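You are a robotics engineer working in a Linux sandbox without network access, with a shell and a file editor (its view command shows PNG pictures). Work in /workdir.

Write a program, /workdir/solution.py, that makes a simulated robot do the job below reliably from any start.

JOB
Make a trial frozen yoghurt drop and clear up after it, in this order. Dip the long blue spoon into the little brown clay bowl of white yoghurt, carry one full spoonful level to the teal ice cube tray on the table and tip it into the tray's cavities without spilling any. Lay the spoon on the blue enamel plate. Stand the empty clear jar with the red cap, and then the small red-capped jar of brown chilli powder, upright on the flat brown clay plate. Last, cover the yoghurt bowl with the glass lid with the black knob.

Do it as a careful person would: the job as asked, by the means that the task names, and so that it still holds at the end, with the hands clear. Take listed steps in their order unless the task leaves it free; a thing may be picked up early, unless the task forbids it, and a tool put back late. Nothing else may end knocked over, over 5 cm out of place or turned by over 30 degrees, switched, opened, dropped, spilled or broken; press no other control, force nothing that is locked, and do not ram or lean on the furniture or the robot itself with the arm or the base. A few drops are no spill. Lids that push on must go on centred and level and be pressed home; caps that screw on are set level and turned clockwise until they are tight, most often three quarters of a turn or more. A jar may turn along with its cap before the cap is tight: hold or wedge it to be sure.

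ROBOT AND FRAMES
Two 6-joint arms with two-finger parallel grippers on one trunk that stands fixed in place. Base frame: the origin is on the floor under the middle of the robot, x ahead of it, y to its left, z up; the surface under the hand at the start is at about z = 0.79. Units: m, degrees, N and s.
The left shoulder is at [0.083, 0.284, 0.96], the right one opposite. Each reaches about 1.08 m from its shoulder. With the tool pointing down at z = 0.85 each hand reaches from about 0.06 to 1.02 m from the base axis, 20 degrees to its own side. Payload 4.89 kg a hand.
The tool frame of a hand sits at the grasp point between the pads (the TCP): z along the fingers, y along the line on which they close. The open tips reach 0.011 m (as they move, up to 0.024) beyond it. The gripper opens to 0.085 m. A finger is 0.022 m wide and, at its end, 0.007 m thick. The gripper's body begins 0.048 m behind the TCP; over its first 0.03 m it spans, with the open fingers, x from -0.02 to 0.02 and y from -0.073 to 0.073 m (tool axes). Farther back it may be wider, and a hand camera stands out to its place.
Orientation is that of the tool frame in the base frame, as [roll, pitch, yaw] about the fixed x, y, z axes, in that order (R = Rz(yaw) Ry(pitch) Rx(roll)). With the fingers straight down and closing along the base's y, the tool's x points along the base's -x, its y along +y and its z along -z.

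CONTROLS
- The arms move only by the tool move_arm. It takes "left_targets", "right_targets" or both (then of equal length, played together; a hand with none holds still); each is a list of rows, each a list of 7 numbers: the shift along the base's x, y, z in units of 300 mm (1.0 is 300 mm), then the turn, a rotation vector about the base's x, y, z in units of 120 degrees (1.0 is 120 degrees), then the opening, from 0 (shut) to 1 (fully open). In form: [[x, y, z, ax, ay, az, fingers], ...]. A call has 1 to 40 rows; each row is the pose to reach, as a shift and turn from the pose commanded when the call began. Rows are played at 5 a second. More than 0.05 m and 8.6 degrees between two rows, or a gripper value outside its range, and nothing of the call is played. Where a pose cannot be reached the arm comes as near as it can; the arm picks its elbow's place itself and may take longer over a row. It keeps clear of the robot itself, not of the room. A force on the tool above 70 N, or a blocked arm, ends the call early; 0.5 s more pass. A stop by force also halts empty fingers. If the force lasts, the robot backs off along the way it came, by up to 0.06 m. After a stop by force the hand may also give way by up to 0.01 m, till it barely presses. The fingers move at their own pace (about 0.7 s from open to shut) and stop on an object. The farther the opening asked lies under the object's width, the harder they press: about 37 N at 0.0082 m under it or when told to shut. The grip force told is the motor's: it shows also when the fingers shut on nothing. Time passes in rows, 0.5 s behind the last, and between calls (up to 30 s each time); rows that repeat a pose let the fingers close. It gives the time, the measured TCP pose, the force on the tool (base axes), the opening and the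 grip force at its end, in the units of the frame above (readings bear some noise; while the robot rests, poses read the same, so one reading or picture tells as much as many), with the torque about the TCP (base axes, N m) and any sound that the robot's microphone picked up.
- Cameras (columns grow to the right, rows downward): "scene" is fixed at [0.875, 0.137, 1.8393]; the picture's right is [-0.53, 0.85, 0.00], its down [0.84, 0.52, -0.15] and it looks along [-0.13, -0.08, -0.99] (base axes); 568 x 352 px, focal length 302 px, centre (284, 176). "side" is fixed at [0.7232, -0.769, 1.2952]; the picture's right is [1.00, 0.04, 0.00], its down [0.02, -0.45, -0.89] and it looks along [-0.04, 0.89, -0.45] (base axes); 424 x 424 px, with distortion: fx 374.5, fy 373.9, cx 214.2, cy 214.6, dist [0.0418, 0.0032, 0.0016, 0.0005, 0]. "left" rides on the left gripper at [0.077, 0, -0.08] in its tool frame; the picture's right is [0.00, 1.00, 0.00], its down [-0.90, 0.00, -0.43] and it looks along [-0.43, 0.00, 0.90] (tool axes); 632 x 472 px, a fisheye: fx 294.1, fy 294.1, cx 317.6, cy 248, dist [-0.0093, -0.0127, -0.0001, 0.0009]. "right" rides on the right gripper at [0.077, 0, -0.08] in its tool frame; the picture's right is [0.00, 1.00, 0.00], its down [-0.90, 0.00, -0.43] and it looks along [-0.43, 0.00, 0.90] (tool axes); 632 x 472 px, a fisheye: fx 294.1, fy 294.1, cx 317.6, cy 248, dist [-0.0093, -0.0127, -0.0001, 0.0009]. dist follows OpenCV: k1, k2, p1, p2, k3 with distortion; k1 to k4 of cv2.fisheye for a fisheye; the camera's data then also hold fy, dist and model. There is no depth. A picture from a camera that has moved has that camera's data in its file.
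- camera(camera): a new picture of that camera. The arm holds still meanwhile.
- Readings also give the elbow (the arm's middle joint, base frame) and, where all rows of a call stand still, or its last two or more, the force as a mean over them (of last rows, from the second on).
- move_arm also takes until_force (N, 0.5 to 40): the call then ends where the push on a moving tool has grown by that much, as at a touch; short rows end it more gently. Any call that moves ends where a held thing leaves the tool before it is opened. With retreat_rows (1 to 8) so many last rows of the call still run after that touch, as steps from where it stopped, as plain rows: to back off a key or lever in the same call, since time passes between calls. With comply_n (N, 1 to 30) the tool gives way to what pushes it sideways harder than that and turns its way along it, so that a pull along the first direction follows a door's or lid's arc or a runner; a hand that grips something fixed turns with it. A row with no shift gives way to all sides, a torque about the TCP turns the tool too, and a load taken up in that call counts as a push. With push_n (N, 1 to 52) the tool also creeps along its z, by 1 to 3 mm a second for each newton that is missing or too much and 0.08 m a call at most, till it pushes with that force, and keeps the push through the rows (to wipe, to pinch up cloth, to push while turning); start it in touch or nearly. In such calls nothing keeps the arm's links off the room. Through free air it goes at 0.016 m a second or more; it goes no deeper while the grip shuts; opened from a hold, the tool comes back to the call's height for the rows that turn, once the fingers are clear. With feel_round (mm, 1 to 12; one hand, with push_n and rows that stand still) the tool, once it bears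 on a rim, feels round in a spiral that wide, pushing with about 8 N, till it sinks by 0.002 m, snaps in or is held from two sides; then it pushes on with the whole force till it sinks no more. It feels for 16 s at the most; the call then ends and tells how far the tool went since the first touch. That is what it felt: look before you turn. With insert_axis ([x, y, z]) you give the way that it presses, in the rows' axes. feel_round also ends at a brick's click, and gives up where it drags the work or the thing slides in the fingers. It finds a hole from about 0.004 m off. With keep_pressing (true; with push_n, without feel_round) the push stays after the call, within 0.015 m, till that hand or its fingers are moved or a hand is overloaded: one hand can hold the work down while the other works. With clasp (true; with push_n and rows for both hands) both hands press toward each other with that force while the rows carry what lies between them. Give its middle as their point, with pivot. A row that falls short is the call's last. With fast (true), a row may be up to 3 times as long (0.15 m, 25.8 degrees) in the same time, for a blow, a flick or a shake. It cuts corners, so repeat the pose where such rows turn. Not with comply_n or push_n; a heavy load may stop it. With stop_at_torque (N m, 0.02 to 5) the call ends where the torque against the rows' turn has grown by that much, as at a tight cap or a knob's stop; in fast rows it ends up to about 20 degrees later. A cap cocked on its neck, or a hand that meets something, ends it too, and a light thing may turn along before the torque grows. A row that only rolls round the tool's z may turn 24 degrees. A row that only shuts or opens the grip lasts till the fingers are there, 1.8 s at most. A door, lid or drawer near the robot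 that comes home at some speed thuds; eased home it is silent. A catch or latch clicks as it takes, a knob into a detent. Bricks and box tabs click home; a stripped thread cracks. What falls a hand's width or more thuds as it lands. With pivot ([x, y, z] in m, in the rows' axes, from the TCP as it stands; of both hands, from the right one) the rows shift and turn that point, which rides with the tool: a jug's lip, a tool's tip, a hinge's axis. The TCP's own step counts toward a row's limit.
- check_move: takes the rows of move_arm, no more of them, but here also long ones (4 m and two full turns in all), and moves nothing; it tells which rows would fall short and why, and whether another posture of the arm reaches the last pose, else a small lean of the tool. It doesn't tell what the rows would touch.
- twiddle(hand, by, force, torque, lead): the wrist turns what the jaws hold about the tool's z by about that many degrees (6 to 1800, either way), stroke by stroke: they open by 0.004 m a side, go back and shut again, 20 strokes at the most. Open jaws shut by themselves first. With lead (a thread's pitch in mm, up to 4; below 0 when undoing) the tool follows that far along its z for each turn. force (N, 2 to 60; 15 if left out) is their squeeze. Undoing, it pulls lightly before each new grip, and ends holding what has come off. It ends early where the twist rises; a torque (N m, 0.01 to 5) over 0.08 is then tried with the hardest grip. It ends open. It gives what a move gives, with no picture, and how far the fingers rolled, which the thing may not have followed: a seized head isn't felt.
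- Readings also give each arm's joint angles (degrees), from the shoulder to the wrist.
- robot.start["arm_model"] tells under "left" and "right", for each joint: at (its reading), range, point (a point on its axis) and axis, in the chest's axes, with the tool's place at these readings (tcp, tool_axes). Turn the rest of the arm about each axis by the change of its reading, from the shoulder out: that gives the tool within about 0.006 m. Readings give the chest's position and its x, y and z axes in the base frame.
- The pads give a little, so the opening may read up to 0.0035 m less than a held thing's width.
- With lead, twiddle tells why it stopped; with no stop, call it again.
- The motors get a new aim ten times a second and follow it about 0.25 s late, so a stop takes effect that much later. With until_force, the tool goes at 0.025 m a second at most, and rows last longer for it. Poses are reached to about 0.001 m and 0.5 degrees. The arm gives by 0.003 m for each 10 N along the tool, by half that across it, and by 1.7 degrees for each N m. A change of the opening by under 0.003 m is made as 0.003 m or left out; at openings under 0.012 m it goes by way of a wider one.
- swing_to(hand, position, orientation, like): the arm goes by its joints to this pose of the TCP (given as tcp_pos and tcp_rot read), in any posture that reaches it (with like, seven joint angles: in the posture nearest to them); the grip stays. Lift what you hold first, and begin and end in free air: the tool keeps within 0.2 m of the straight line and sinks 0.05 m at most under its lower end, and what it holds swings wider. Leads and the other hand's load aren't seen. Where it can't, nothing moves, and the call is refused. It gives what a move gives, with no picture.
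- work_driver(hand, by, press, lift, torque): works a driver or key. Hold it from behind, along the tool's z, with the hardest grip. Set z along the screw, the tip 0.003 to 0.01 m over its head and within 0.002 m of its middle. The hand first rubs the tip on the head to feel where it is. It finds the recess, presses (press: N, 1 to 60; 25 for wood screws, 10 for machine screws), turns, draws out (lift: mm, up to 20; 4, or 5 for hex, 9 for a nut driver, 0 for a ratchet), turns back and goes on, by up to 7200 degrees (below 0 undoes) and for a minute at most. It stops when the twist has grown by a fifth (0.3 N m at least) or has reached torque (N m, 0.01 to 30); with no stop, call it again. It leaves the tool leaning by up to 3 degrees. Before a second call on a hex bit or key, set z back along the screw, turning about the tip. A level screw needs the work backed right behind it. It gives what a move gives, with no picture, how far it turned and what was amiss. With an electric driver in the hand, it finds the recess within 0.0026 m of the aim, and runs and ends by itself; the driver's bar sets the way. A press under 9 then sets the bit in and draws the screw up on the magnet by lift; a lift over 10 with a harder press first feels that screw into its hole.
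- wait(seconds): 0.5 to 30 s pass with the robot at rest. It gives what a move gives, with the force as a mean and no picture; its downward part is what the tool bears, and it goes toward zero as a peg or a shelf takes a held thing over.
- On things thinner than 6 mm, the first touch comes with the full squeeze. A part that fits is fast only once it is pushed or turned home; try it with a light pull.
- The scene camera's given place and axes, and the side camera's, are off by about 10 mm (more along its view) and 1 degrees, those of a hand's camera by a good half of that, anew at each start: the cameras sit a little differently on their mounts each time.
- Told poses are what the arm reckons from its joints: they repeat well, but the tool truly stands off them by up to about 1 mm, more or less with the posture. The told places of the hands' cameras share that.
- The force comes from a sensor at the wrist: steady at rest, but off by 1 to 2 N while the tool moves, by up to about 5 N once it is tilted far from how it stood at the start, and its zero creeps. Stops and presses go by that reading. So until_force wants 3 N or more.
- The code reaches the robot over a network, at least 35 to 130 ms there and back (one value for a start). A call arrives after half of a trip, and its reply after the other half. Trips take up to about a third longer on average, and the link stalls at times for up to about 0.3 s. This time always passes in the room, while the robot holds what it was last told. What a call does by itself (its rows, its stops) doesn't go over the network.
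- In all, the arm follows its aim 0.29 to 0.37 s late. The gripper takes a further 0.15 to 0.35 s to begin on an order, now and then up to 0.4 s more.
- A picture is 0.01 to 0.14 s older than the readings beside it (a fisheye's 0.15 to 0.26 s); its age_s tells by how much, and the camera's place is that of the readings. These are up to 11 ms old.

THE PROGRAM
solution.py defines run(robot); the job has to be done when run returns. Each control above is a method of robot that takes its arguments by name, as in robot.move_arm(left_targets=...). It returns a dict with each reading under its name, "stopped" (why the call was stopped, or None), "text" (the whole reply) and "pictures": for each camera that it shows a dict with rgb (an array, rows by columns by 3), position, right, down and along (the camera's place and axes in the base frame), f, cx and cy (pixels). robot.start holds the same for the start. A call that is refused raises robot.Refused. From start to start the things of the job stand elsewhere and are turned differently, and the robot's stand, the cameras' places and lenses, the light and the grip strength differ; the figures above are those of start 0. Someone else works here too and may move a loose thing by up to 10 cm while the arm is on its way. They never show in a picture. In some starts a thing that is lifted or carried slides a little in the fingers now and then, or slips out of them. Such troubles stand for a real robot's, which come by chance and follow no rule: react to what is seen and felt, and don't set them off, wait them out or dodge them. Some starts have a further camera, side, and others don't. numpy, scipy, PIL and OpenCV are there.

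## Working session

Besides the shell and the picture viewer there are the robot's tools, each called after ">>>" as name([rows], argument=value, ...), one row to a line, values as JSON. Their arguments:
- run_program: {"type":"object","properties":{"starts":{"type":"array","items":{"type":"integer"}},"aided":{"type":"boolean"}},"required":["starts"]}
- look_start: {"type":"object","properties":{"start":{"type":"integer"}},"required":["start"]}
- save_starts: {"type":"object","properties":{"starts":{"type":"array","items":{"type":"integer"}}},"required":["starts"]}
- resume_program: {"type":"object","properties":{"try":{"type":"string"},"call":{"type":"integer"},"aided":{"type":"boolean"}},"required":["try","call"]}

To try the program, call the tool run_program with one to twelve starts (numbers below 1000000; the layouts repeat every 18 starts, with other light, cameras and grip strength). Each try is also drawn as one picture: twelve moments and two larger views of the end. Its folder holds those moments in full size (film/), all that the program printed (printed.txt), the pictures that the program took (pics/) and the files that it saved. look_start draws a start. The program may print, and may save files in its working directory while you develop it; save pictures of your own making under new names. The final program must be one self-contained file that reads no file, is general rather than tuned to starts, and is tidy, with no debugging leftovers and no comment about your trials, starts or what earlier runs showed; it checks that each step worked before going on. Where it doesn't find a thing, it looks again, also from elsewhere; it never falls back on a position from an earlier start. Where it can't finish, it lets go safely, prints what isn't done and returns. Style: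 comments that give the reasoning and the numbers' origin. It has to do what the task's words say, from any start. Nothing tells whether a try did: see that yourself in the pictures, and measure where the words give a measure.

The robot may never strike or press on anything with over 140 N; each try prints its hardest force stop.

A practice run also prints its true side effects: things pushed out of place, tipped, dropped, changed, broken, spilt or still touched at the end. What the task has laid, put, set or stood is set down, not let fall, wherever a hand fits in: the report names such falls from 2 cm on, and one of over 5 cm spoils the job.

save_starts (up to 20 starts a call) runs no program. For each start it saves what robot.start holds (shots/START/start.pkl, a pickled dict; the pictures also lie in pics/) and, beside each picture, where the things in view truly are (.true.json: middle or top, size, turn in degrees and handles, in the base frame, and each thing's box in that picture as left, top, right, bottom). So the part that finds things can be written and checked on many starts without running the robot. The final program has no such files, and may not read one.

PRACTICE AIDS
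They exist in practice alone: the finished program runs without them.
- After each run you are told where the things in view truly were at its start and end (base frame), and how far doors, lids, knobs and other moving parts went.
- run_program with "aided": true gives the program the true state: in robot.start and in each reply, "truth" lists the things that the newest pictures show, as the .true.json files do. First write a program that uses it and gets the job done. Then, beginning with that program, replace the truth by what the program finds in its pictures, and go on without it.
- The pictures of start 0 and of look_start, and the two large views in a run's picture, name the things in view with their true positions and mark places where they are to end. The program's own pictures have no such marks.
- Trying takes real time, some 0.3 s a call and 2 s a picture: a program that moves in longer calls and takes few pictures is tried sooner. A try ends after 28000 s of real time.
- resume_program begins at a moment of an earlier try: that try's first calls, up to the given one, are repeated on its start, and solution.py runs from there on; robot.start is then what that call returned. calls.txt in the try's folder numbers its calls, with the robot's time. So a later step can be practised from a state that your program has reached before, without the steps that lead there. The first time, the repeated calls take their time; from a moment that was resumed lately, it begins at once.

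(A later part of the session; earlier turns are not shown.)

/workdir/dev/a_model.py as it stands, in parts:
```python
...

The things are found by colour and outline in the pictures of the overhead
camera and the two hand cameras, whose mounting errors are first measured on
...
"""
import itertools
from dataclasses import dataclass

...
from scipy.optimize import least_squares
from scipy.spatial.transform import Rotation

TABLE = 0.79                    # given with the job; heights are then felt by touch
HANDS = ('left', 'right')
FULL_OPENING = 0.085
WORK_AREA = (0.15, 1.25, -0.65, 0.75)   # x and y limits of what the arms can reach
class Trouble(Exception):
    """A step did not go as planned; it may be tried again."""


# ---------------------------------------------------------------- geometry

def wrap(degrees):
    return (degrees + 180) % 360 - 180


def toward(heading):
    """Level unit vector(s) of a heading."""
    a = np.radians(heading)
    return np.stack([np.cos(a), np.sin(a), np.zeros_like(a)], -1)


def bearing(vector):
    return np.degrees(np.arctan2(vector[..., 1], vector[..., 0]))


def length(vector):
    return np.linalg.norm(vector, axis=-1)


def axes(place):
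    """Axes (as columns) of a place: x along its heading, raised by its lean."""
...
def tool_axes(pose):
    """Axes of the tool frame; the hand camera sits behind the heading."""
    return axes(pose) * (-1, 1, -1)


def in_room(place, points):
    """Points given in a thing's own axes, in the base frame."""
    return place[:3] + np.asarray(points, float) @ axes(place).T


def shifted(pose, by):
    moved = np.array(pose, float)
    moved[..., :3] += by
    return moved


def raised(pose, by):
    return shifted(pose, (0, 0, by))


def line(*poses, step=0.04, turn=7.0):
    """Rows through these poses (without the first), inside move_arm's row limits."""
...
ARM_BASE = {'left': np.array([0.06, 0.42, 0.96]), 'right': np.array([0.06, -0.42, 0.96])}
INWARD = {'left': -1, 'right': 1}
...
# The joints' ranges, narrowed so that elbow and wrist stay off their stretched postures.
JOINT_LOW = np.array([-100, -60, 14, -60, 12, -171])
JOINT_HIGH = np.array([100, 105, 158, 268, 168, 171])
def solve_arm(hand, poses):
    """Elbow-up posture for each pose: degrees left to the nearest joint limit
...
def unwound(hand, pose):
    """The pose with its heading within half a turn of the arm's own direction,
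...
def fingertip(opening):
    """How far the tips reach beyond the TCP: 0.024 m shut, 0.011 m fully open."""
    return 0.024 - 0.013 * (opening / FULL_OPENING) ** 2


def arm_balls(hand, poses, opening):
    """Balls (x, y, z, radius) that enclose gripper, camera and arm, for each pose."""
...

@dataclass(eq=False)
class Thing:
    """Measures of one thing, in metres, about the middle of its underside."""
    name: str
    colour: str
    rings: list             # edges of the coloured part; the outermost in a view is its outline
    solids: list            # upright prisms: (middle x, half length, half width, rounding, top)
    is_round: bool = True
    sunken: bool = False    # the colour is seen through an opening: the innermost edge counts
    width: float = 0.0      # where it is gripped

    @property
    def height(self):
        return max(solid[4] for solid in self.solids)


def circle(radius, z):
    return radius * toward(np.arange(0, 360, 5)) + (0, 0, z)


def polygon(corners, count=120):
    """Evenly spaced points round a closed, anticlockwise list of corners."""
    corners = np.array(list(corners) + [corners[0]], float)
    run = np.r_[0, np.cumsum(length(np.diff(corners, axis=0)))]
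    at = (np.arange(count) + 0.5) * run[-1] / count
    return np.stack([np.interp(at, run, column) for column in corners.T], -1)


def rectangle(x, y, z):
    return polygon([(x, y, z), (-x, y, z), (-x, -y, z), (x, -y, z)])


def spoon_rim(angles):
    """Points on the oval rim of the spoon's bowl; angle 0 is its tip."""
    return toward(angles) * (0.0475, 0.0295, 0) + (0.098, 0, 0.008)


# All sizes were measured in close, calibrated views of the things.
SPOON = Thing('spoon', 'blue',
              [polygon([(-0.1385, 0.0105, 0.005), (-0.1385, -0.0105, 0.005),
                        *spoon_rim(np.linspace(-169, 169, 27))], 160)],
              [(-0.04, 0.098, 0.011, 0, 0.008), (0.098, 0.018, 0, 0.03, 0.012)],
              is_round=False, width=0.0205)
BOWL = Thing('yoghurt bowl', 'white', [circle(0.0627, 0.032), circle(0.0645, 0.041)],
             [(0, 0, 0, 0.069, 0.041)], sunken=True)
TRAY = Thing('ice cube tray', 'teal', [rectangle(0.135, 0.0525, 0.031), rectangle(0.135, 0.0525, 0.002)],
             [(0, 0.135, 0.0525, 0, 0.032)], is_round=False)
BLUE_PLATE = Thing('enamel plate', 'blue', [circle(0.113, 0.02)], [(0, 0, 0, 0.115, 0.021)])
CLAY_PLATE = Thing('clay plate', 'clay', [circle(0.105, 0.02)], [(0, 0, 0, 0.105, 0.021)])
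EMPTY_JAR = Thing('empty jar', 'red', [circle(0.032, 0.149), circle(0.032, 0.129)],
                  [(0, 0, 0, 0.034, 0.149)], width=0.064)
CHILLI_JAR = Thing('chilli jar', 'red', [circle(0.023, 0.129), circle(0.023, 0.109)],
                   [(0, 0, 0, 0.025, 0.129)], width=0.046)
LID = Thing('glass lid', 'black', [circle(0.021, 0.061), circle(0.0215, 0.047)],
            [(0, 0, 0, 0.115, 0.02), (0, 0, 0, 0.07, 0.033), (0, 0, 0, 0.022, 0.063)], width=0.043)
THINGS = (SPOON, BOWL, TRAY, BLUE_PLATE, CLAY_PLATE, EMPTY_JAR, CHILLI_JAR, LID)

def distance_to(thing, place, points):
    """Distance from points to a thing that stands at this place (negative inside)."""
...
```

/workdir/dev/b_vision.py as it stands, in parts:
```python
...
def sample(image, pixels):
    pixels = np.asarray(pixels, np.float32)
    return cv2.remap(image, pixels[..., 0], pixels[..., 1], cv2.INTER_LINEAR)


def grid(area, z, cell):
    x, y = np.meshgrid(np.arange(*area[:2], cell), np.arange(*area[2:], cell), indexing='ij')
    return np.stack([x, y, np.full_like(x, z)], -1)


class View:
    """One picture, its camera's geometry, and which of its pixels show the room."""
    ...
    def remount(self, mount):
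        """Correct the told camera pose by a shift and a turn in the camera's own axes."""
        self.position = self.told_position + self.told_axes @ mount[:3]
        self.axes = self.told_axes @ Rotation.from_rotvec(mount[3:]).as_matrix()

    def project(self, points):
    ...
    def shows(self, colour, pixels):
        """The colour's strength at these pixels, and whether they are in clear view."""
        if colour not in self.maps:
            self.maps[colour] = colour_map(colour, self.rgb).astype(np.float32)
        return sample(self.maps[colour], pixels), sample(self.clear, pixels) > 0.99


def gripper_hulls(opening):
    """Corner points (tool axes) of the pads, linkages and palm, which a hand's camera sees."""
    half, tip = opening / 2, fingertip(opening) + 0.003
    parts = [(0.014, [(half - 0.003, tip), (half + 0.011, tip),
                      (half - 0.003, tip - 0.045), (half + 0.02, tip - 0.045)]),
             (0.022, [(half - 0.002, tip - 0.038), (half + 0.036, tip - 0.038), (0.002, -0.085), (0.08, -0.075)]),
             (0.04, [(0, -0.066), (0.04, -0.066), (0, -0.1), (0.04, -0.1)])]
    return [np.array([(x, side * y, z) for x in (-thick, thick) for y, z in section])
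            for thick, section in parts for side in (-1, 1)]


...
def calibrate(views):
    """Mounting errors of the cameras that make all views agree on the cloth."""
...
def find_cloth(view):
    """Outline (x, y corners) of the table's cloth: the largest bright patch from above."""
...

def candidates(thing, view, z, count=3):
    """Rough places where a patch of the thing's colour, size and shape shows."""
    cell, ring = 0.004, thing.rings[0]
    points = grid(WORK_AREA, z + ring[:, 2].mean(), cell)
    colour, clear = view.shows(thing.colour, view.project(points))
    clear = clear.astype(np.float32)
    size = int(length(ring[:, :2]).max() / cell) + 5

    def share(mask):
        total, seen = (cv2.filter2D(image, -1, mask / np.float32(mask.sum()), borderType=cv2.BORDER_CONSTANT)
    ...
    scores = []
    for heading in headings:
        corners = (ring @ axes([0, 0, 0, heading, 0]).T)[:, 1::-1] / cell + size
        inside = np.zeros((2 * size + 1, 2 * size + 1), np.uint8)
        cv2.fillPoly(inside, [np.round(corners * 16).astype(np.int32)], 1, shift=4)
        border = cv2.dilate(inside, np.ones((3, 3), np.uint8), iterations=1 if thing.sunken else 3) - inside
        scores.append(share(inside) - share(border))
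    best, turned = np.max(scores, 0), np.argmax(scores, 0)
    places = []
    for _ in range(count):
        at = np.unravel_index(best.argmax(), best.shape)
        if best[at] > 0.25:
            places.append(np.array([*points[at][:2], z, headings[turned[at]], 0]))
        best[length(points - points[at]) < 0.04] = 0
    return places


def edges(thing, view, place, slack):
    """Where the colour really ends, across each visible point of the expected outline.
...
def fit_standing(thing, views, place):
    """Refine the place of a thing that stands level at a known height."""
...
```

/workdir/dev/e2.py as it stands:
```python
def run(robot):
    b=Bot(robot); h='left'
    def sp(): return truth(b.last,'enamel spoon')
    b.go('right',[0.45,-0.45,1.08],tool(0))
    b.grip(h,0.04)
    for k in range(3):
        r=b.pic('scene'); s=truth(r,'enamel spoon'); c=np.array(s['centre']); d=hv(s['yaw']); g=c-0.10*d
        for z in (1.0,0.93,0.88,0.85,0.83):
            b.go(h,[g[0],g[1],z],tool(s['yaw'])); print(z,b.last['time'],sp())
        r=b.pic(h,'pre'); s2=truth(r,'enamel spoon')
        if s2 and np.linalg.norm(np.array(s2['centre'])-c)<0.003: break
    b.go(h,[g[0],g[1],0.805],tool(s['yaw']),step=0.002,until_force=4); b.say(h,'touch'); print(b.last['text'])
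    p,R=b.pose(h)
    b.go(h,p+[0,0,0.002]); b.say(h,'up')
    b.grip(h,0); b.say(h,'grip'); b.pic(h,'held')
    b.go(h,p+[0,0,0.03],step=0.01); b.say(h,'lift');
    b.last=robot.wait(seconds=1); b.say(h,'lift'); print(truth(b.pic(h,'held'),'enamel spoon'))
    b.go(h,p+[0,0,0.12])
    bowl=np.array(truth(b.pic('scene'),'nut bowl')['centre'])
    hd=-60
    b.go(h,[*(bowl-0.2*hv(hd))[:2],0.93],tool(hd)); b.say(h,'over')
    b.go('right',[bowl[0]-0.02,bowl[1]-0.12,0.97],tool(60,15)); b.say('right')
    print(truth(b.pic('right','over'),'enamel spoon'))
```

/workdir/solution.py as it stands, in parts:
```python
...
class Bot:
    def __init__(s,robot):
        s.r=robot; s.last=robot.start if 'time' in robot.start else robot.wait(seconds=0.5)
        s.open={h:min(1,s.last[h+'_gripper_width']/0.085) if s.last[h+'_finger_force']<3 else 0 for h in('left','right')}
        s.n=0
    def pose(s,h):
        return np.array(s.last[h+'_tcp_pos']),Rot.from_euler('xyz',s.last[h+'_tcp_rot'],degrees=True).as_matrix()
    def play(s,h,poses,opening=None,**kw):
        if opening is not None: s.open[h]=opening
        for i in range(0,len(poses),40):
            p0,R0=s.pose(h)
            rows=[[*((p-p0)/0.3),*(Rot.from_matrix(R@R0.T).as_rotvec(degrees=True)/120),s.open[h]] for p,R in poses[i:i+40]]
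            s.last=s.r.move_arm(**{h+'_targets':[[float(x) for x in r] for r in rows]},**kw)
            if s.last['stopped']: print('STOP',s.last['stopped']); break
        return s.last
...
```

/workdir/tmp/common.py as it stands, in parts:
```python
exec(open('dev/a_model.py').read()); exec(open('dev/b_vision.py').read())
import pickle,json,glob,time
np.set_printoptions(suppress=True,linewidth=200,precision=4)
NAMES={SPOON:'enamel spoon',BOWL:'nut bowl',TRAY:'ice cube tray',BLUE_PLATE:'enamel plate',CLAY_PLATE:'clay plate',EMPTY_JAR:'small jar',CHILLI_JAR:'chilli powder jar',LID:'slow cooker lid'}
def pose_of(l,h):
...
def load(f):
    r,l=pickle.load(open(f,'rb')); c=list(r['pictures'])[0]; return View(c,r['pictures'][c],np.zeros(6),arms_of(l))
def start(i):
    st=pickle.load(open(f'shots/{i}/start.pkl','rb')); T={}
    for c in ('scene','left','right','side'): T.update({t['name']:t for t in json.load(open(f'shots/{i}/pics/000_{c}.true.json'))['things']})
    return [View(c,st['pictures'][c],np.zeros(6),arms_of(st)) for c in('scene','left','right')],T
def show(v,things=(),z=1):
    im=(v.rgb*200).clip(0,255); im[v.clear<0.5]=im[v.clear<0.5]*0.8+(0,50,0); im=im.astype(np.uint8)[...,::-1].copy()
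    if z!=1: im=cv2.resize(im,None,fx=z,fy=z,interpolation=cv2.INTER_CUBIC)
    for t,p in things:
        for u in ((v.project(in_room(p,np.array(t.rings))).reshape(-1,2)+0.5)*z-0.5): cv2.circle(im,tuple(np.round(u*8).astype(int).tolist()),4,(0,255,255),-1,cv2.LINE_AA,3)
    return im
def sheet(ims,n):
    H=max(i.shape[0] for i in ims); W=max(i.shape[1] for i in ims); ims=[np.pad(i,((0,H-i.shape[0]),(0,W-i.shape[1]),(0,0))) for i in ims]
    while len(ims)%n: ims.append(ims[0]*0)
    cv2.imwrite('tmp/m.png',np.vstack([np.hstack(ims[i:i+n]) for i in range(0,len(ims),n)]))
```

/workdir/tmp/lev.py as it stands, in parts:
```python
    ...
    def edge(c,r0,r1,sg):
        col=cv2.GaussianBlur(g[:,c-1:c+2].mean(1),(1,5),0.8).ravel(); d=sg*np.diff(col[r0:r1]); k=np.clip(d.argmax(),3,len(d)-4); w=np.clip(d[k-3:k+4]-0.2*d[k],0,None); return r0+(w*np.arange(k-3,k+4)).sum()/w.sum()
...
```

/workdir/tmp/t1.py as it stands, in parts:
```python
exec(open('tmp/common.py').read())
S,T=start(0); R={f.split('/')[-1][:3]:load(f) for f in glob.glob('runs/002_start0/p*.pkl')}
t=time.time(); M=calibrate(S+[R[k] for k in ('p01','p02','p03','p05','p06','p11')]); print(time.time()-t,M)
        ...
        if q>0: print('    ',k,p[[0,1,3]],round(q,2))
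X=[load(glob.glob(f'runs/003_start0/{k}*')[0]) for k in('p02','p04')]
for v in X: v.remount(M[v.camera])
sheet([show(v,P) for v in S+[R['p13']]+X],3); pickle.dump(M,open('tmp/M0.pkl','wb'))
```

View /workdir/tmp/m.png

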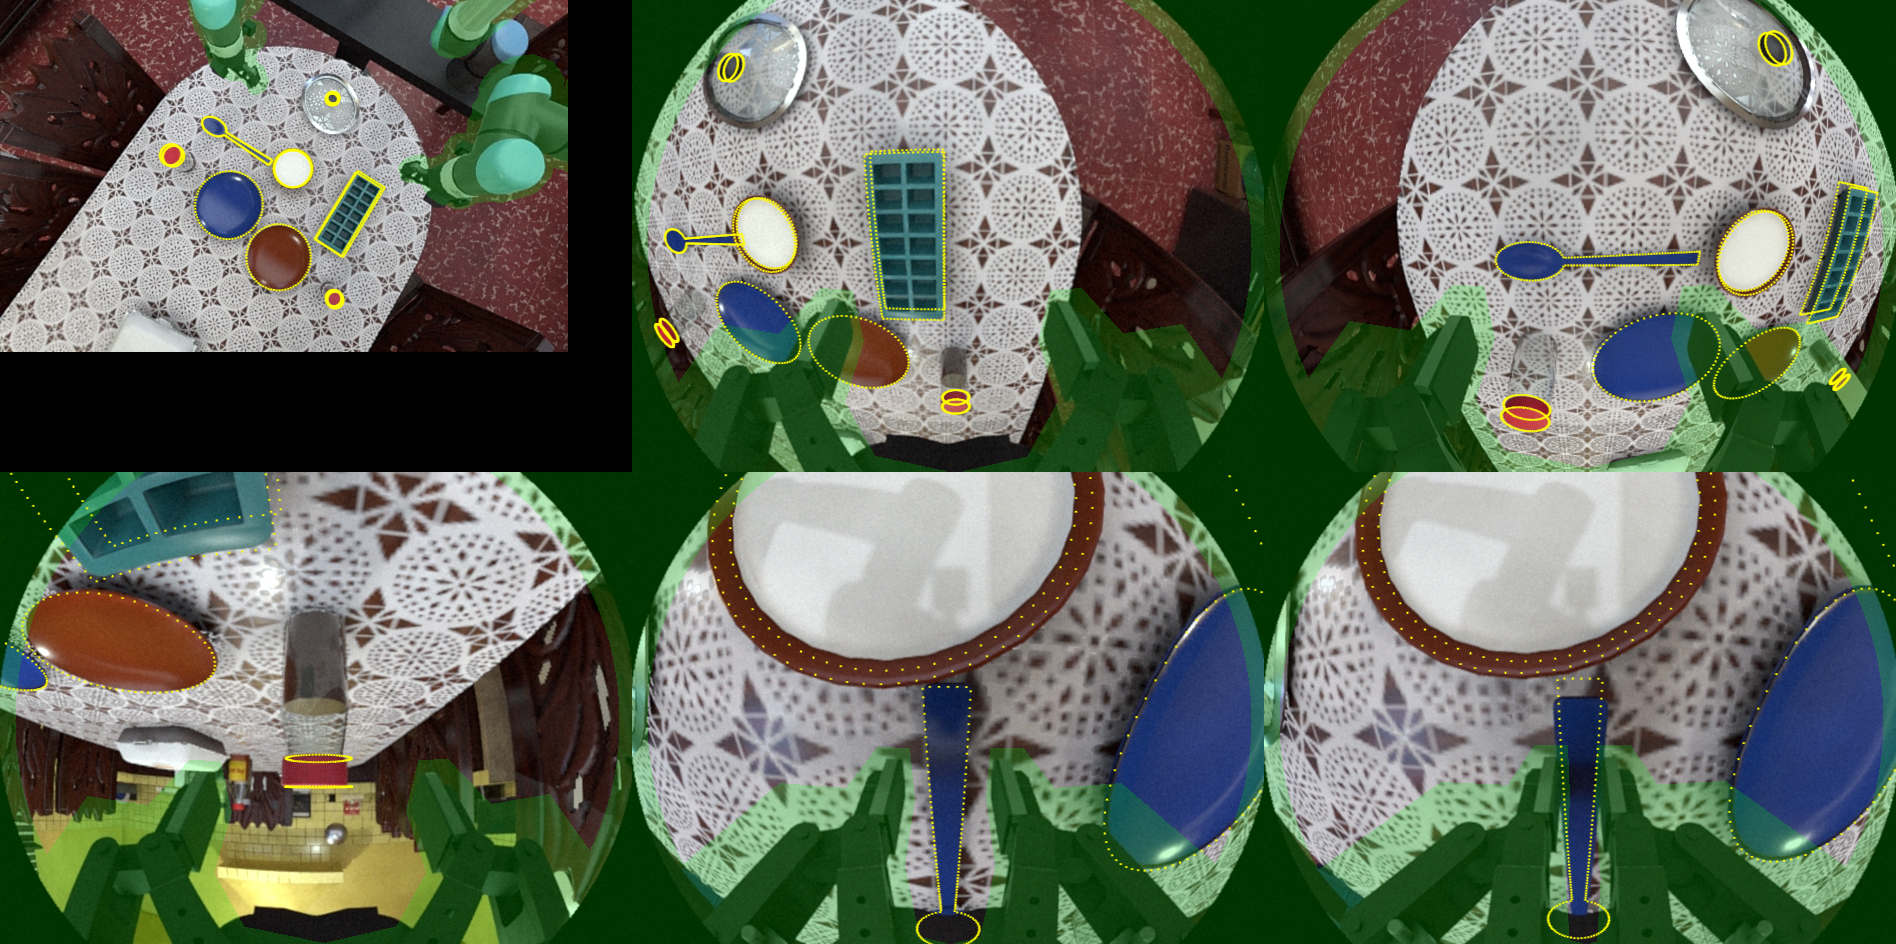

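```bash
cd /workdir; python3 - <<'E'
s=open('dev/b_vision.py').read()
s=s.replace("fingertip(opening) + 0.003","fingertip(opening) + 0.001").replace("parts = [(0.014, [(half - 0.003, tip), (half + 0.011, tip),\n                      (half - 0.003, tip - 0.045), (half + 0.02, tip - 0.045)]),\n             (0.022, [(half - 0.002, tip - 0.038), (half + 0.036, tip - 0.038), (0.002, -0.085), (0.08, -0.075)]),",
"parts = [(0.012, [(half - 0.002, tip), (half + 0.01, tip),\n                      (half - 0.002, tip - 0.045), (half + 0.018, tip - 0.045)]),\n             (0.019, [(half, tip - 0.045), (half + 0.03, tip - 0.045), (0.004, -0.085), (0.072, -0.08)]),")
open('dev/b_vision.py','w').write(s)
E
cat > tmp/t2.py <<'E'
exec(open('tmp/common.py').read())
S,T=start(0); R={f.split('/')[-1][:3]:load(f) for f in sorted(glob.glob('runs/002_start0/p*.pkl'))}
M=pickle.load(open('tmp/M0.pkl','rb'))
X=[load(glob.glob(f'runs/003_start0/{k}*')[0]) for k in('p02',)]
ALL=S+list(R.values())+X
for v in ALL: v.remount(M[v.camera])
def shape(th,make,x0,views,place):
    x=np.r_[place[:2],place[3],x0]
    def pl(x): return np.array([x[0],x[1],TABLE,x[2] if not th.is_round else 0,0])
    for slack in (0.006,0.004,0.004,0.003,0.003):
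        th.rings=make(*x[3:]); F=[edges(th,v,pl(x),slack) for v in views]; flat=np.concatenate(th.rings)
        I=[np.array([length(flat-p).argmin() for p in f[0]],int) for f in F]
        def res(x):
            flat=np.concatenate(make(*x[3:]))
            return np.concatenate([(((v.project(in_room(pl(x),flat[i]))-f[2])*f[1]).sum(1)/f[3])[f[4]] for v,f,i in zip(views,F,I)]+[(x[3:]-x0)/0.003])
        x=least_squares(res,x,loss='cauchy',x_scale='jac').x
    th.rings=make(*x[3:]); r=res(x); print(th.name,x,len(r),sum(len(f[0]) for f in F),np.median(abs(r)),T[NAMES[th]]['centre']); return pl(x)
def P(th): t=T[NAMES[th]]; return np.array([*t['centre'][:2],TABLE,t['yaw'],0])
two=lambda r,z,r2,z2:[circle(r,z),circle(r2,z2)]
O=[]
for th,mk,x0 in [(BOWL,two,[.061,.032,.063,.04]),(BLUE_PLATE,lambda r,z:[circle(r,z)],[.113,.018]),(CLAY_PLATE,lambda r,z:[circle(r,z)],[.105,.018]),
  (EMPTY_JAR,two,[.032,.149,.032,.129]),(CHILLI_JAR,two,[.023,.129,.023,.109]),(LID,two,[.021,.061,.0215,.047]),
  (TRAY,lambda a,b,z,c,d,w:[rectangle(a,b,z),rectangle(c,d,w)],[.134,.052,.031,.134,.052,.002])]:
    O.append((th,shape(th,mk,np.array(x0),ALL,P(th))))
def sp(e,w,zh,a,b,zr):
    rim=toward(np.linspace(-169,169,27))*(a,b,0)+(0.098,0,zr); return [polygon([(e,w,zh),(e,-w,zh),*rim],160)]
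shape(SPOON,sp,np.array([-.1385,.0105,.005,.0475,.0295,.008]),S+[R['p03'],R['p05']]+X,P(SPOON))
t=[t for t in pickle.load(open(glob.glob('runs/002_start0/p07*')[0],'rb'))[0]['truth'] if t['name']=='enamel spoon'][0]; print(t)
O.append((SPOON,shape(SPOON,sp,np.array([-.1385,.0105,.005,.0475,.0295,.008]),[R[k] for k in('p06','p07','p08','p11')],np.array([*t['centre'][:2],TABLE,t['yaw'],0]))))
sheet([show(R[k],O) for k in('p04','p07','p09','p12','p14','p15')],3)
E
python3 tmp/t2.py
```

```text
yoghurt bowl [      0.6984       0.0781 6367076.5096       0.0631       0.0302       0.0654       0.0382] 699 739 0.5345021433366139 [0.7, 0.078, 0.811]
enamel plate [      0.9167      -0.0393 -159034.2843       0.1133       0.0156] 718 746 0.7523864625681073 [0.918, -0.037, 0.801]
clay plate [      0.9689       0.1973 2248260.8941       0.1039       0.0156] 597 682 0.8322941016602057 [0.97, 0.2, 0.801]
empty jar [ 8.7997e-01 -2.4164e-01  1.1564e+09  3.0995e-02  1.4679e-01  3.0201e-02  1.2993e-01] 271 298 0.5886885553895 [0.88, -0.24, 0.854]
chilli jar [      0.9677       0.3883 1284212.4642       0.0211       0.1278       0.0193       0.109 ] 434 447 0.561182055151348 [0.97, 0.39, 0.844]
glass lid [ 0.4226  0.0607 -4.1667  0.0198  0.0592  0.02    0.0463] 353 364 0.5364102703620419 [0.424, 0.063, 0.821]
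ice cube tray [0.7179 0.3178 0.0587 0.1351 0.0529 0.0304 0.1312 0.05   0.0145] 899 1033 0.29920019907337275 [0.72, 0.32, 0.806]
spoon [  0.7187  -0.1395 -89.8666  -0.1382   0.0111   0.0037   0.0485   0.03     0.0057] 865 909 0.28004849450962915 [0.72, -0.139, 0.793]
{'name': 'enamel spoon', 'centre': [0.708, -0.189, 0.793], 'size': [0.277, 0.051, 0.007], 'yaw': -90.0, 'tilt': 0, 'foot_top_z': [0.79, 0.797]}
spoon [  0.7072  -0.1898 -89.9965  -0.1409   0.0114   0.0019   0.0487   0.0305   0.0047] 576 573 0.5842844585942959 [0.72, -0.139, 0.793]
```

View /workdir/tmp/m.png

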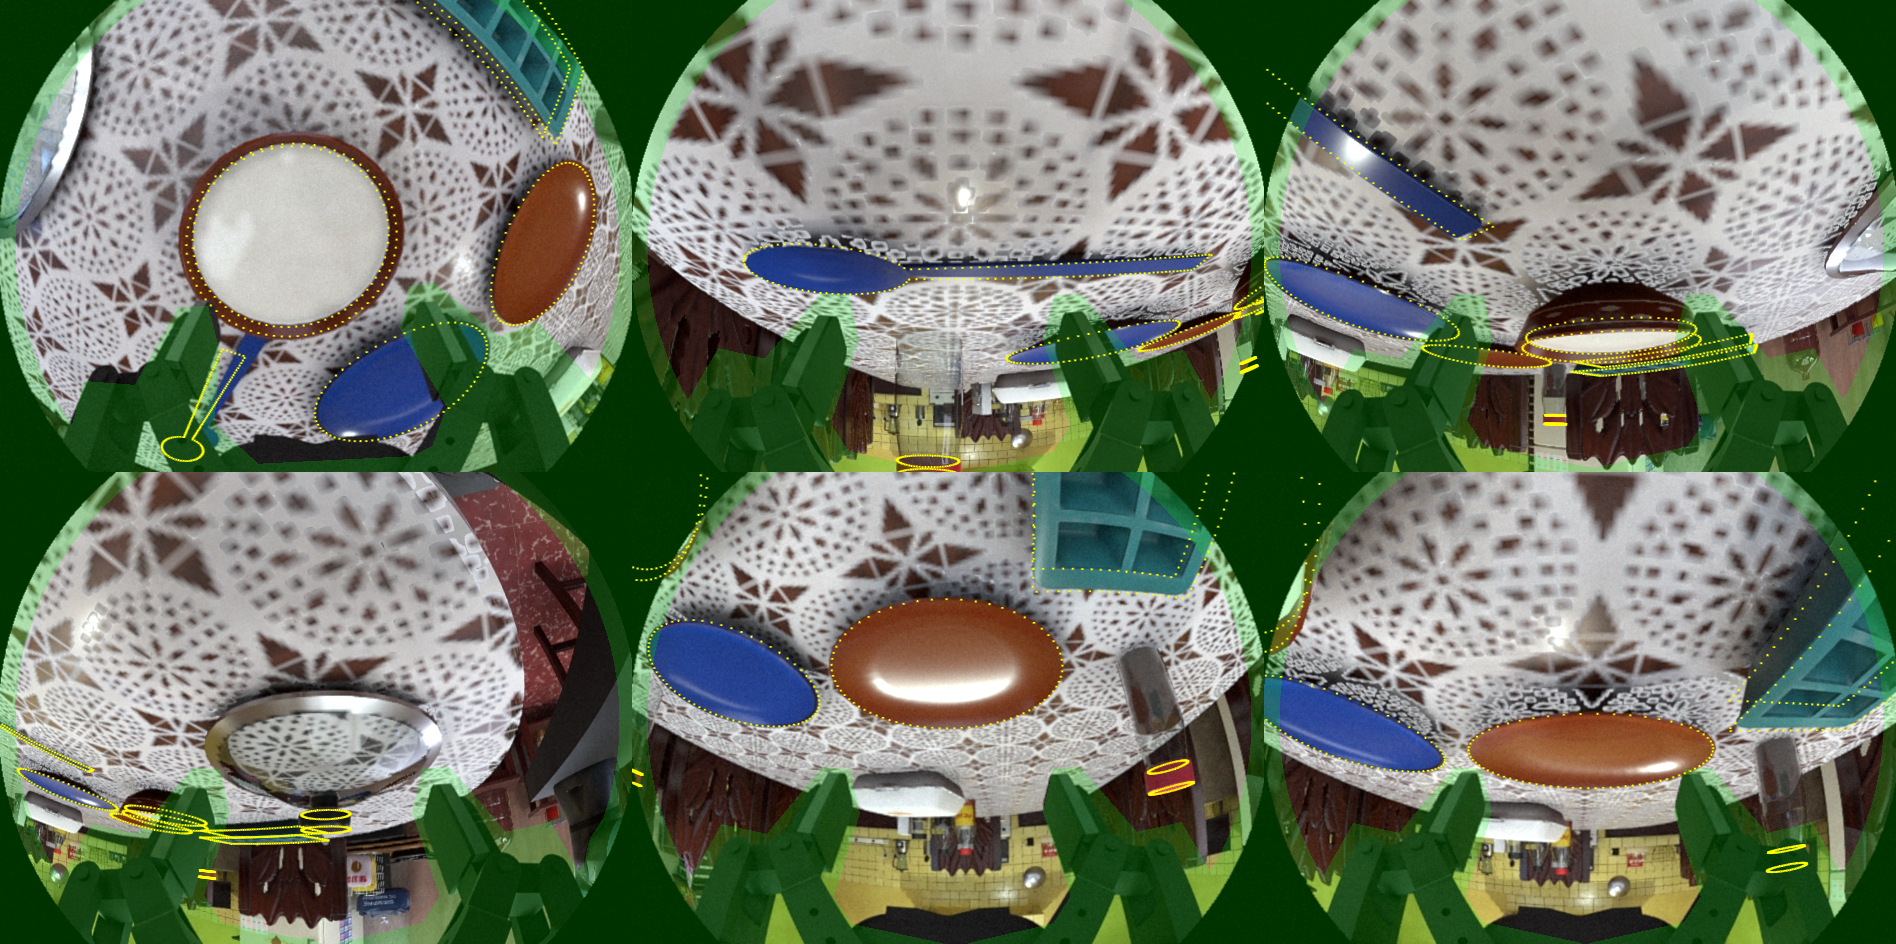

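```bash
cd /workdir; python3 - <<'E'
s=open('dev/a_model.py').read()
a=s.index("@dataclass(eq=False)"); b=s.index("def circle")
s=s[:a]+'''@dataclass
class Grip:
    """How a thing is picked up."""
    point: tuple            # where the TCP goes, in the thing's own axes
    width: float            # of the thing between the pads
    opening: float          # of the fingers on their way in and out
    leans: tuple = (0,)     # leans of the hand that are possible, the best first
    flat: bool = False      # a flat handle: taken along its length, with the tips at the table


@dataclass(eq=False)
class Thing:
    """Measures of one thing, in metres, about the middle of its underside."""
    name: str
    colour: str
    rings: list             # edges of the coloured part; the outermost in a view is its outline
    solids: list            # upright prisms: (middle x, half length, half width, rounding, top)
    grip: Grip = None
    is_round: bool = True   # of the coloured part
    sunken: bool = False    # the colour is seen through an opening: the innermost edge counts

    def footprint(self):
        """Points round the underside."""
        ring = circle(1, 0)[::2]
        return np.vstack([polygon(np.sign(ring) * (x, y, 0) + rounding * ring + (middle, 0, 0), 30)
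                          for middle, x, y, rounding, _ in self.solids])


@dataclass
class Hold:
    """How a thing sits in a hand."""
    thing: Thing
    point: tuple            # the TCP, in the thing's own axes
    turn: float             # the hand's heading and lean, less those of the thing
    lean: float

    def pose_for(self, place, at=(0, 0, 0)):
        """Hand pose(s) that bring the thing's point `at` to this place."""
        return shifted(place, axes(place) @ np.subtract(self.point, at)) + (0, 0, 0, self.turn, self.lean)

    def place_from(self, pose):
        place = np.subtract(pose, (0, 0, 0, self.turn, self.lean))
        return shifted(place, -axes(place) @ np.array(self.point))


'''+s[b:]
a=s.index("def spoon_rim"); b=s.index("THINGS =")
s=s[:a]+'''def spoon_rim(angles, inset=0.0):
    """Points on the oval rim of the spoon's bowl; angle 0 is its tip."""
    return toward(angles) * (0.0485 - inset, 0.03 - inset, 0) + (0.098, 0, 0.006)


# All sizes were measured in close, calibrated views of the things.
# The spoon is taken where its handle is widest, the jars by their caps, which leaves
# their weight hanging below the pads; a leaning hand reaches up to 0.14 m farther.
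JAR_LEANS = (0, 15, 25, 35, 45, 55)
SPOON = Thing('spoon', 'blue',
              [polygon([(-0.1385, 0.011, 0.004), (-0.1385, -0.011, 0.004),
                        *spoon_rim(np.linspace(-169, 169, 27))], 160)],
              [(-0.04, 0.098, 0.011, 0, 0.008), (0.098, 0.018, 0, 0.03, 0.008)],
              Grip((-0.10, 0, 0.0238), 0.0205, 0.045, flat=True), is_round=False)
BOWL = Thing('yoghurt bowl', 'white', [circle(0.063, 0.0305), circle(0.0653, 0.0387)],
             [(0, 0, 0, 0.069, 0.041)], sunken=True)
TRAY = Thing('ice cube tray', 'teal', [rectangle(0.135, 0.0527, 0.031), rectangle(0.131, 0.05, 0.013)],
             [(0, 0.135, 0.0525, 0, 0.032)], is_round=False)
BLUE_PLATE = Thing('enamel plate', 'blue', [circle(0.1133, 0.016)], [(0, 0, 0, 0.115, 0.021)])
CLAY_PLATE = Thing('clay plate', 'clay', [circle(0.104, 0.016)], [(0, 0, 0, 0.105, 0.021)])
EMPTY_JAR = Thing('empty jar', 'red', [circle(0.031, 0.1475), circle(0.0305, 0.13)],
                  [(0, 0, 0, 0.034, 0.149)], Grip((0, 0, 0.133), 0.064, FULL_OPENING, JAR_LEANS))
CHILLI_JAR = Thing('chilli jar', 'red', [circle(0.0215, 0.128), circle(0.0205, 0.11)],
                   [(0, 0, 0, 0.025, 0.129)], Grip((0, 0, 0.113), 0.046, 0.07, JAR_LEANS))
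LID = Thing('glass lid', 'black', [circle(0.02, 0.06), circle(0.02, 0.047)],
            [(0, 0.02, 0, 0.0955, 0.02), (0, 0, 0, 0.07, 0.033), (0, 0, 0, 0.022, 0.063)],
            Grip((0, 0, 0.06), 0.043, 0.07))
'''+s[b:]
s=s.replace("JOINT_LOW = np.array([-100, -60, 14,","JOINT_LOW = np.array([-100, -25, 14,").replace("FULL_OPENING = 0.085","OTHER = {'left': 'right', 'right': 'left'}\nFULL_OPENING = 0.085")
open('dev/a_model.py','w').write(s)
s=open('dev/b_vision.py').read()
s+='''
def lid_heading(views, place):
    """Heading of the oval lid's long axis: along its steel rim the picture is smooth,
    while an oval that is turned wrongly runs over the lace."""
    rim = toward(np.arange(0, 360, 2)) * (0.108, 0.0885, 0) + (0, 0, 0.008)
    headings = np.arange(0, 180, 5)
    points = np.array([in_room(np.r_[place[:3], heading, 0], rim) for heading in headings])
    rough, count = 0, 1
    for view in views:
        pixels = view.project(points)
        clear = sample(view.clear, pixels)[:, 1:] > 0.99
        rough += (np.minimum(abs(np.diff(sample(view.rgb[..., 1], pixels))), 0.1) * clear).sum(1)
        count += clear.sum(1)
    return headings[np.argmin(rough / count)]


def covered_length(view, place):
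    """Length of the spoon's rim that lies under yoghurt. A load bulges over the rim,
    whereas the film that stays on a used spoon leaves the rim blue."""
    x = np.arange(-0.03, 0.0401, 0.002)
    angles = np.degrees(np.arccos(x / 0.0485))
    sides = []
    for side in (-1, 1):
        across = np.array([spoon_rim(side * angles, inset) for inset in np.linspace(-0.002, 0.006, 9)])
        blue, clear = view.shows('blue', view.project(in_room(place, across)))
        if clear.mean() > 0.9:
            sides.append(0.002 * (blue.max(0) < 0.4).sum())
    if not sides:
        raise Trouble("the spoon's bowl is not in view")
    return np.mean(sides)

'''
open('dev/b_vision.py','w').write(s)
E
cat > dev/c_motion.py <<'E'

# ------------------------------------------------------ moving and looking

ROOM = 0.02         # clearance kept on the way
TIGHT = 0.003       # least clearance at a grip or a set-down
LIFT = 0.04         # carrying height: clears a plate's rim, and a fall from it harms nothing
STAND_OFF = 0.07    # from here, a hand has a last look at what it is about to take


def mirrored(hand, pose):
    """A pose written for the left hand, for either hand."""
    return np.multiply(pose, (1, -INWARD[hand], 1, -INWARD[hand], 1))


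def backed(pose, by=STAND_OFF):
    return shifted(pose, -by * tool_axes(pose)[..., 2])


def gap_between(balls, others):
    """Least gap between each pose's balls and a fixed set of others."""
    gaps = np.full(balls.shape[:2], np.inf)
    for radius in np.unique(others[:, 3]):
        apart = cKDTree(others[others[:, 3] == radius, :3]).query(balls[..., :3])[0]
        gaps = np.minimum(gaps, apart - radius - balls[..., 3])
    return gaps.min(1)


class Rig:
    """The robot, and what it knows of the table."""

    REST = (0.45, 0.45, 1.08, -20, 0)       # beside the table's end, out of the overhead view
    # Turned and tilted every way, to tell a camera's shift from its turn; all above the jars.
    CALIBRATION = ((0.6, 0.23, 1.0, -105, 10), (0.62, 0.24, 1.03, -35, 20),
                   (0.58, 0.24, 0.99, 25, -20), (0.6, 0.27, 1.0, 95, 0))
    LOOKOUTS = ((0.5, 0.22, 1.08, 0, 0), (0.78, 0.25, 1.06, 0, 10))

    def __init__(self, robot):
        self.robot, self.reading = robot, robot.start
        self.opening = {hand: FULL_OPENING for hand in HANDS}       # as last ordered
        self.mounts = {camera: np.zeros(6) for camera in ('scene', *HANDS)}
        self.places, self.holds, self.views, self.cloth = {}, {}, {}, None

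    # Readings

    def rotation(self, hand):
        return Rotation.from_euler('xyz', self.reading[hand + '_tcp_rot'], degrees=True).as_matrix()

    def pose(self, hand):
        tool = self.rotation(hand)
        lean = np.degrees(np.arctan2(-tool[2, 0], -tool[2, 2]))
        return unwound(hand, [*self.reading[hand + '_tcp_pos'], bearing(tool[:, 1]) - 90, lean])

    def width(self, hand):
        return self.reading[hand + '_gripper_width']

    # Checking moves beforehand

    def balls(self, hand, poses, hold, opening):
        """Balls round the arm, followed by points round what it holds."""
        balls = arm_balls(hand, poses, opening)
        if hold is None:
            return balls
        places = hold.place_from(np.atleast_2d(poses))
        points = places[:, None, :3] + hold.thing.footprint() @ axes(places).transpose(0, 2, 1)
        return np.concatenate([balls, np.pad(points, ((0, 0), (0, 0), (0, 1)))], 1)

    def swept(self, hand, rows):
        """All balls of an arm, as it is now, along these rows."""
        return self.balls(hand, rows, self.holds.get(hand), self.width(hand)).reshape(-1, 4)

    def clearance(self, hand, poses, hold, opening, ignore=(), avoid=None):
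        """Free room round the arm and its load in each pose; -1 where it is out of reach."""
        balls = self.balls(hand, poses, hold, opening)
        centres, radii = balls[..., :3], balls[..., 3]
        gaps = np.where(radii > 0.015, centres[..., 2] - TABLE, 1.0)      # only tips go down to the table
        # Tall chairs stand along both sides of the table, from where its round end ends.
        (front, right), (_, left) = self.cloth.min(0), self.cloth.max(0)
        inside = np.minimum(centres[..., 1] - right, left - centres[..., 1]) + 0.04
        gaps = np.minimum(gaps, np.maximum(inside, front + 0.47 - centres[..., 0]))
        for thing, place in self.places.items():
            if thing not in ignore and not (hold and hold.thing is thing):
                gaps = np.minimum(gaps, distance_to(thing, place, centres))
        gaps = (gaps - radii).min(1)
        if avoid is not None:
            gaps = np.minimum(gaps, gap_between(balls, avoid) - ROOM)
        return np.where(solve_arm(hand, poses)[0] > 0, gaps, -1.0)

    def route(self, hand, goal):
        """Corner poses of the lowest, most direct clear way to the goal."""
        start, goal = self.pose(hand), unwound(hand, goal)
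        hold, other = self.holds.get(hand), self.swept(OTHER[hand], self.pose(OTHER[hand]))
        lowest = max(start[2], goal[2])
        if hold is None and length(goal[:2] - start[:2]) > 0.15:
            lowest = max(lowest, TABLE + 0.21)          # an empty hand crosses above the jars
        for rise, pull in itertools.product((0, 0.025, 0.05, 0.1, 0.15, 0.2), (0, 0.06, 0.15, 0.3)):
            corners = [start, start.copy(), goal.copy(), goal]
            for corner in corners[1:3]:                 # nearer the shoulder, the arm reaches higher
                corner[:3] += pull * toward(bearing(ARM_BASE[hand] - corner[:3]))
                corner[2] = lowest + rise
            rows = np.vstack([start, line(*corners, step=0.015, turn=4)])
            gaps = self.clearance(hand, rows, hold, self.width(hand), avoid=other)
            wanted = np.full(len(rows), ROOM)           # near a tight end, just no tighter than there
            for end in (0, -1):
                near = length(rows[:, :3] - rows[end, :3]) + 0.003 * abs(rows[:, 3] - rows[end, 3])
                wanted = np.minimum(wanted, max(gaps[end], -0.01) - 0.002 + 0.1 * near)
            if (gaps[1:] >= wanted[1:]).all():
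                return corners
        raise Trouble(f'no clear way for the {hand} hand')

    # Moving

    def play(self, rows, **options):
        """Run rows of poses, given by hand. Gives whether a touch ended the move."""
        count = max(len(poses) for poses in rows.values())
        for first in range(0, count, 40):
            targets = {}
            for hand, poses in rows.items():
                poses = np.array(poses, float)[np.arange(first, min(first + 40, count)).clip(0, len(poses) - 1)]
                turns = Rotation.from_matrix(tool_axes(poses) @ self.rotation(hand).T).as_rotvec(degrees=True)
                targets[hand + '_targets'] = np.c_[(poses[:, :3] - self.pose(hand)[:3]) / 0.3, turns / 120,
                                                   np.full(len(poses), self.opening[hand] / FULL_OPENING)].tolist()
            try:
                self.reading = self.robot.move_arm(**targets, **options)
            except self.robot.Refused as refusal:
                raise Trouble(f'a move was refused: {refusal}') from refusal
            self.check_holds()
            if self.reading['stopped']:
                if 'until_force' in options:
                    return True
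                raise Trouble(f"a move was {self.reading['stopped']}")
        for hand, poses in rows.items():
            miss = self.pose(hand) - poses[-1]
            if length(miss[:3]) > 0.01 or length(wrap(miss[3:])) > 4:
                raise Trouble(f'the {hand} hand fell short of its aim')
        return False

    def check_holds(self):
        """Pads that have closed well past a thing's width have lost it."""
        for hand, hold in list(self.holds.items()):
            if self.width(hand) < 0.45 * hold.thing.grip.width:
                del self.holds[hand]
                raise Trouble(f'the {hold.thing.name} slipped out of the hand')

    def go(self, hand, *poses, step=0.04, turn=7.0, **options):
        """Straight through these poses, for short moves that were checked as part of a plan."""
        corners = [self.pose(hand), *unwound(hand, poses)]
        return self.play({hand: line(*corners, step=step, turn=turn)}, **options)

    def travel(self, hand, goal, **pace):
        self.play({hand: line(*self.route(hand, goal), **pace)})

    def feel(self, hand, pose, step=0.002):
        """Creep toward a pose and stop at the first touch (the sensor needs over 3 N)."""
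        return self.go(hand, pose, step=step, until_force=4.5)

    def set_fingers(self, hand, opening):
        self.opening[hand] = opening
        self.reading = self.robot.move_arm(**{hand + '_targets': [[0] * 6 + [opening / FULL_OPENING]] * 2})

    def rest(self, hand):
        goal = mirrored(hand, self.REST)
        if length(self.pose(hand)[:3] - goal[:3]) > 0.01:
            self.travel(hand, goal)

    def both_to(self, pose):
        """Both hands to mirrored poses high above everything."""
        self.play({hand: line(self.pose(hand), mirrored(hand, pose)) for hand in HANDS})

    # Looking

    def look(self, cameras=('scene', *HANDS)):
        """New views. A picture is up to 0.26 s old, so the arms first stand a moment."""
        self.reading = self.robot.wait(seconds=0.5)
        self.check_holds()
        arms = {hand: (self.pose(hand), self.width(hand)) for hand in HANDS}
        self.views = {camera: View(camera, self.robot.camera(camera=camera)['pictures'][camera],
                                   self.mounts[camera], arms) for camera in cameras}
        return list(self.views.values())

    def survey(self):
        """Calibrate the cameras, then find the cloth and everything on it."""
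        views = []
        for pose in self.CALIBRATION:
            self.both_to(pose)
            views += self.look(HANDS)
        self.both_to(self.REST)
        views += self.look(['scene'])
        self.mounts = calibrate(views)
        self.cloth = find_cloth(views[-1])
        self.find(*THINGS)

    def on_cloth(self, place):
        """How far inside the cloth's edge a place lies."""
        return cv2.pointPolygonTest(self.cloth, (float(place[0]), float(place[1])), True)

    def recognise(self, thing):
        """Whether the latest views show the thing; its place is brought up to date."""
        views, known = list(self.views.values()), self.places.get(thing)
        fits = [] if known is None else [fit_standing(thing, views, known)]
        for view in views:
            if fits and max(quality for _, quality in fits) > SURE:
                break
            fits += [fit_standing(thing, views, place)
                     for place in candidates(thing, view, TABLE if known is None else known[2], self.cloth)]
        place, quality = max(fits, key=lambda item: item[1], default=(None, 0))
        if quality < LIKELY:
            return False
        if thing is LID:
            place[3] = lid_heading(views, place)
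        self.places[thing] = place
        return True

    def glance(self, *things):
        """Look from where the hands are: whether all these things are seen.
        The jars are followed too, as they are tall enough to get in a hand's way."""
        self.look()
        for jar in (EMPTY_JAR, CHILLI_JAR):
            if jar in self.places and jar not in things:
                self.recognise(jar)
        return all([self.recognise(thing) for thing in things])

    def find(self, *things):
        """Look for the things, from elsewhere with a free hand if need be."""
        lookouts = itertools.product(self.LOOKOUTS + (self.REST,), [h for h in HANDS if h not in self.holds])
        while True:
            self.glance()
            things = [thing for thing in things if not self.recognise(thing)]
            if not things:
                return
            pose, hand = next(lookouts, (None, None))
            if hand is None:
                raise Trouble(f'the {things[0].name} is nowhere to be seen')
            with contextlib.suppress(Trouble):
                self.travel(hand, mirrored(hand, pose))

    def has_stayed(self, thing, tolerance):
        """Look again: whether the thing is still where it was last seen."""
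        before = self.places[thing]
        if not self.glance(thing):
            return False
        change = self.places[thing] - before
        turned = 0 if thing.is_round else abs(wrap(2 * change[3])) / 2
        return length(change[:2]) + 0.1 * np.radians(turned) < tolerance

E
cat > dev/d_job.py <<'E'

# ------------------------------------------------- picking up, setting down

class Handler(Rig):
    """Takes things and sets them down."""

    def best_pose(self, hand, poses, hold, ignore, cost=0.0):
        """Of several poses to grip or release in, the one with the most room and reach to spare."""
        poses, grip = unwound(hand, poses), hold.thing.grip
        stages = [poses, raised(poses, LIFT), backed(poses)]
        room = np.min([self.clearance(hand, stage, None, grip.opening, (hold.thing, *ignore))
                       for stage in stages], 0)
        spare = np.min([solve_arm(hand, stage)[0] for stage in stages], 0)
        twist = abs(poses[:, 3] - bearing(poses[:, :3] - ARM_BASE[hand]))
        # A millimetre of room counts like a degree of joint travel, until there is plenty of each.
        merit = 1000 * np.minimum(room, 0.025) + np.minimum(spare, 15) - 0.05 * twist - cost
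        merit[room < TIGHT] = -np.inf
        return poses[merit.argmax()] if np.isfinite(merit.max()) else None

    def grips(self, thing, place, hands=HANDS):
        """The possible ways (hand, hold) to take a thing from a place, the best first."""
        turns = [0] if thing.grip.flat else np.arange(0, 360, 10)
        hands = sorted(hands, key=lambda hand: abs(length(place[:3] - ARM_BASE[hand]) - 0.6))
        for lean, hand in itertools.product(thing.grip.leans, hands):
            holds = [Hold(thing, thing.grip.point, turn, lean) for turn in turns]
            pose = self.best_pose(hand, [hold.pose_for(place) for hold in holds], holds[0], ())
            if pose is not None:
                yield hand, Hold(thing, thing.grip.point, wrap(pose[3] - place[3]), lean)

    def release_pose(self, hand, hold, spots, support=None):
        """The best pose that brings the held thing to one of the spots (places, costs)."""
        places, cost = spots
        poses = hold.pose_for(places)
        room = self.clearance(hand, poses, hold, hold.thing.grip.width, [support])
        cost = np.where(room > 0, cost - 1000 * np.minimum(room, 0.01), np.inf)
        return self.best_pose(hand, poses, hold, [support], cost)

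    def pick(self, thing, serves):
        """Pick the thing up, if possible so that serves(hand, hold). Gives the hand."""
        for _ in range(4):
            self.find(thing)
            place = self.places[thing]
            options = list(self.grips(thing, place))
            if not options:
                raise Trouble(f'no hand can get at the {thing.name}')
            hand, hold = next((option for option in options if serves(*option)), options[0])
            self.rest(OTHER[hand])
            self.opening[hand] = thing.grip.opening
            self.travel(hand, backed(hold.pose_for(place)))
            if self.has_stayed(thing, 0.012) and self.close_on(hand, hold):
                self.go(hand, raised(self.pose(hand), LIFT), step=0.012)
                return hand
        raise Trouble(f'the {thing.name} could not be gripped')

    def close_on(self, hand, hold):
        """From the stand-off: go in, make sure the thing is between the pads, and shut them."""
        thing, grip = hold.thing, hold.thing.grip
        if not grip.flat:
            hold.turn = wrap(self.pose(hand)[3] - self.places[thing][3])
        pose = hold.pose_for(self.places[thing])
        self.go(hand, backed(pose, 0.055))
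        blocked = self.feel(hand, raised(pose, 0.005) if grip.flat else pose, step=0.005)
        if not blocked and self.has_stayed(thing, 0.008):
            if grip.flat:
                # The handle is 7 mm thin, so the tips go right down to the table,
                # and back by what they grow in shutting plus half a millimetre.
                self.feel(hand, raised(pose, -0.01), step=0.0015)
                growth = fingertip(grip.width) - fingertip(grip.opening)
                self.go(hand, np.r_[pose[:2], self.pose(hand)[2] + growth + 0.0003, pose[3:]])
            self.set_fingers(hand, 0)
            if abs(self.width(hand) - grip.width) < 0.007:
                self.holds[hand] = hold
                del self.places[thing]
                return True
            self.set_fingers(hand, grip.opening)
        self.go(hand, backed(pose), step=0.015)
        return False

    def put(self, hand, spots, support=None):
        """Set the held thing down at one of spots(), on the support if there is one."""
        hold = self.holds[hand]
        for _ in range(4):
            pose = self.release_pose(hand, hold, spots(), support)
            if pose is None:
                raise Trouble(f'there is no place in reach for the {hold.thing.name}')
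            self.travel(hand, raised(pose, LIFT), step=0.025, turn=5)
            if support is None:
                break
            before = self.places[support]
            if self.has_stayed(support, 0.008):
                pose[:2] += self.places[support][:2] - before[:2]
                break
            self.find(support)
        else:
            raise Trouble(f'the {support.name} does not stay in place')
        self.go(hand, raised(pose, 0.025))
        if not (self.feel(hand, raised(pose, 0.008), step=0.004) or self.feel(hand, raised(pose, -0.015), 0.0015)):
            self.go(hand, raised(pose, LIFT), step=0.012)
            raise Trouble(f'nothing was felt under the {hold.thing.name}')
        self.let_go(hand)

    def let_go(self, hand):
        hold, pose = self.holds.pop(hand), self.pose(hand)
        self.set_fingers(hand, hold.thing.grip.opening)
        self.places[hold.thing] = hold.place_from(pose) * (1, 1, 1, 1, 0)
        self.go(hand, backed(pose), step=0.015)

    def free_spots(self, thing, near):
        """Open places on the cloth, in every heading, the nearest to a point first."""
        points = grid(WORK_AREA, TABLE, 0.025).reshape(-1, 3)
        size = length(thing.footprint()).max()
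        room = np.min([distance_to(other, place, points) for other, place in self.places.items()]
                      + [[self.on_cloth(point) - size for point in points]], 0)
        points = points[room > min(size, 0.04) + 0.035]
        for point in points[np.argsort(length(points[:, :2] - near[:2]))]:
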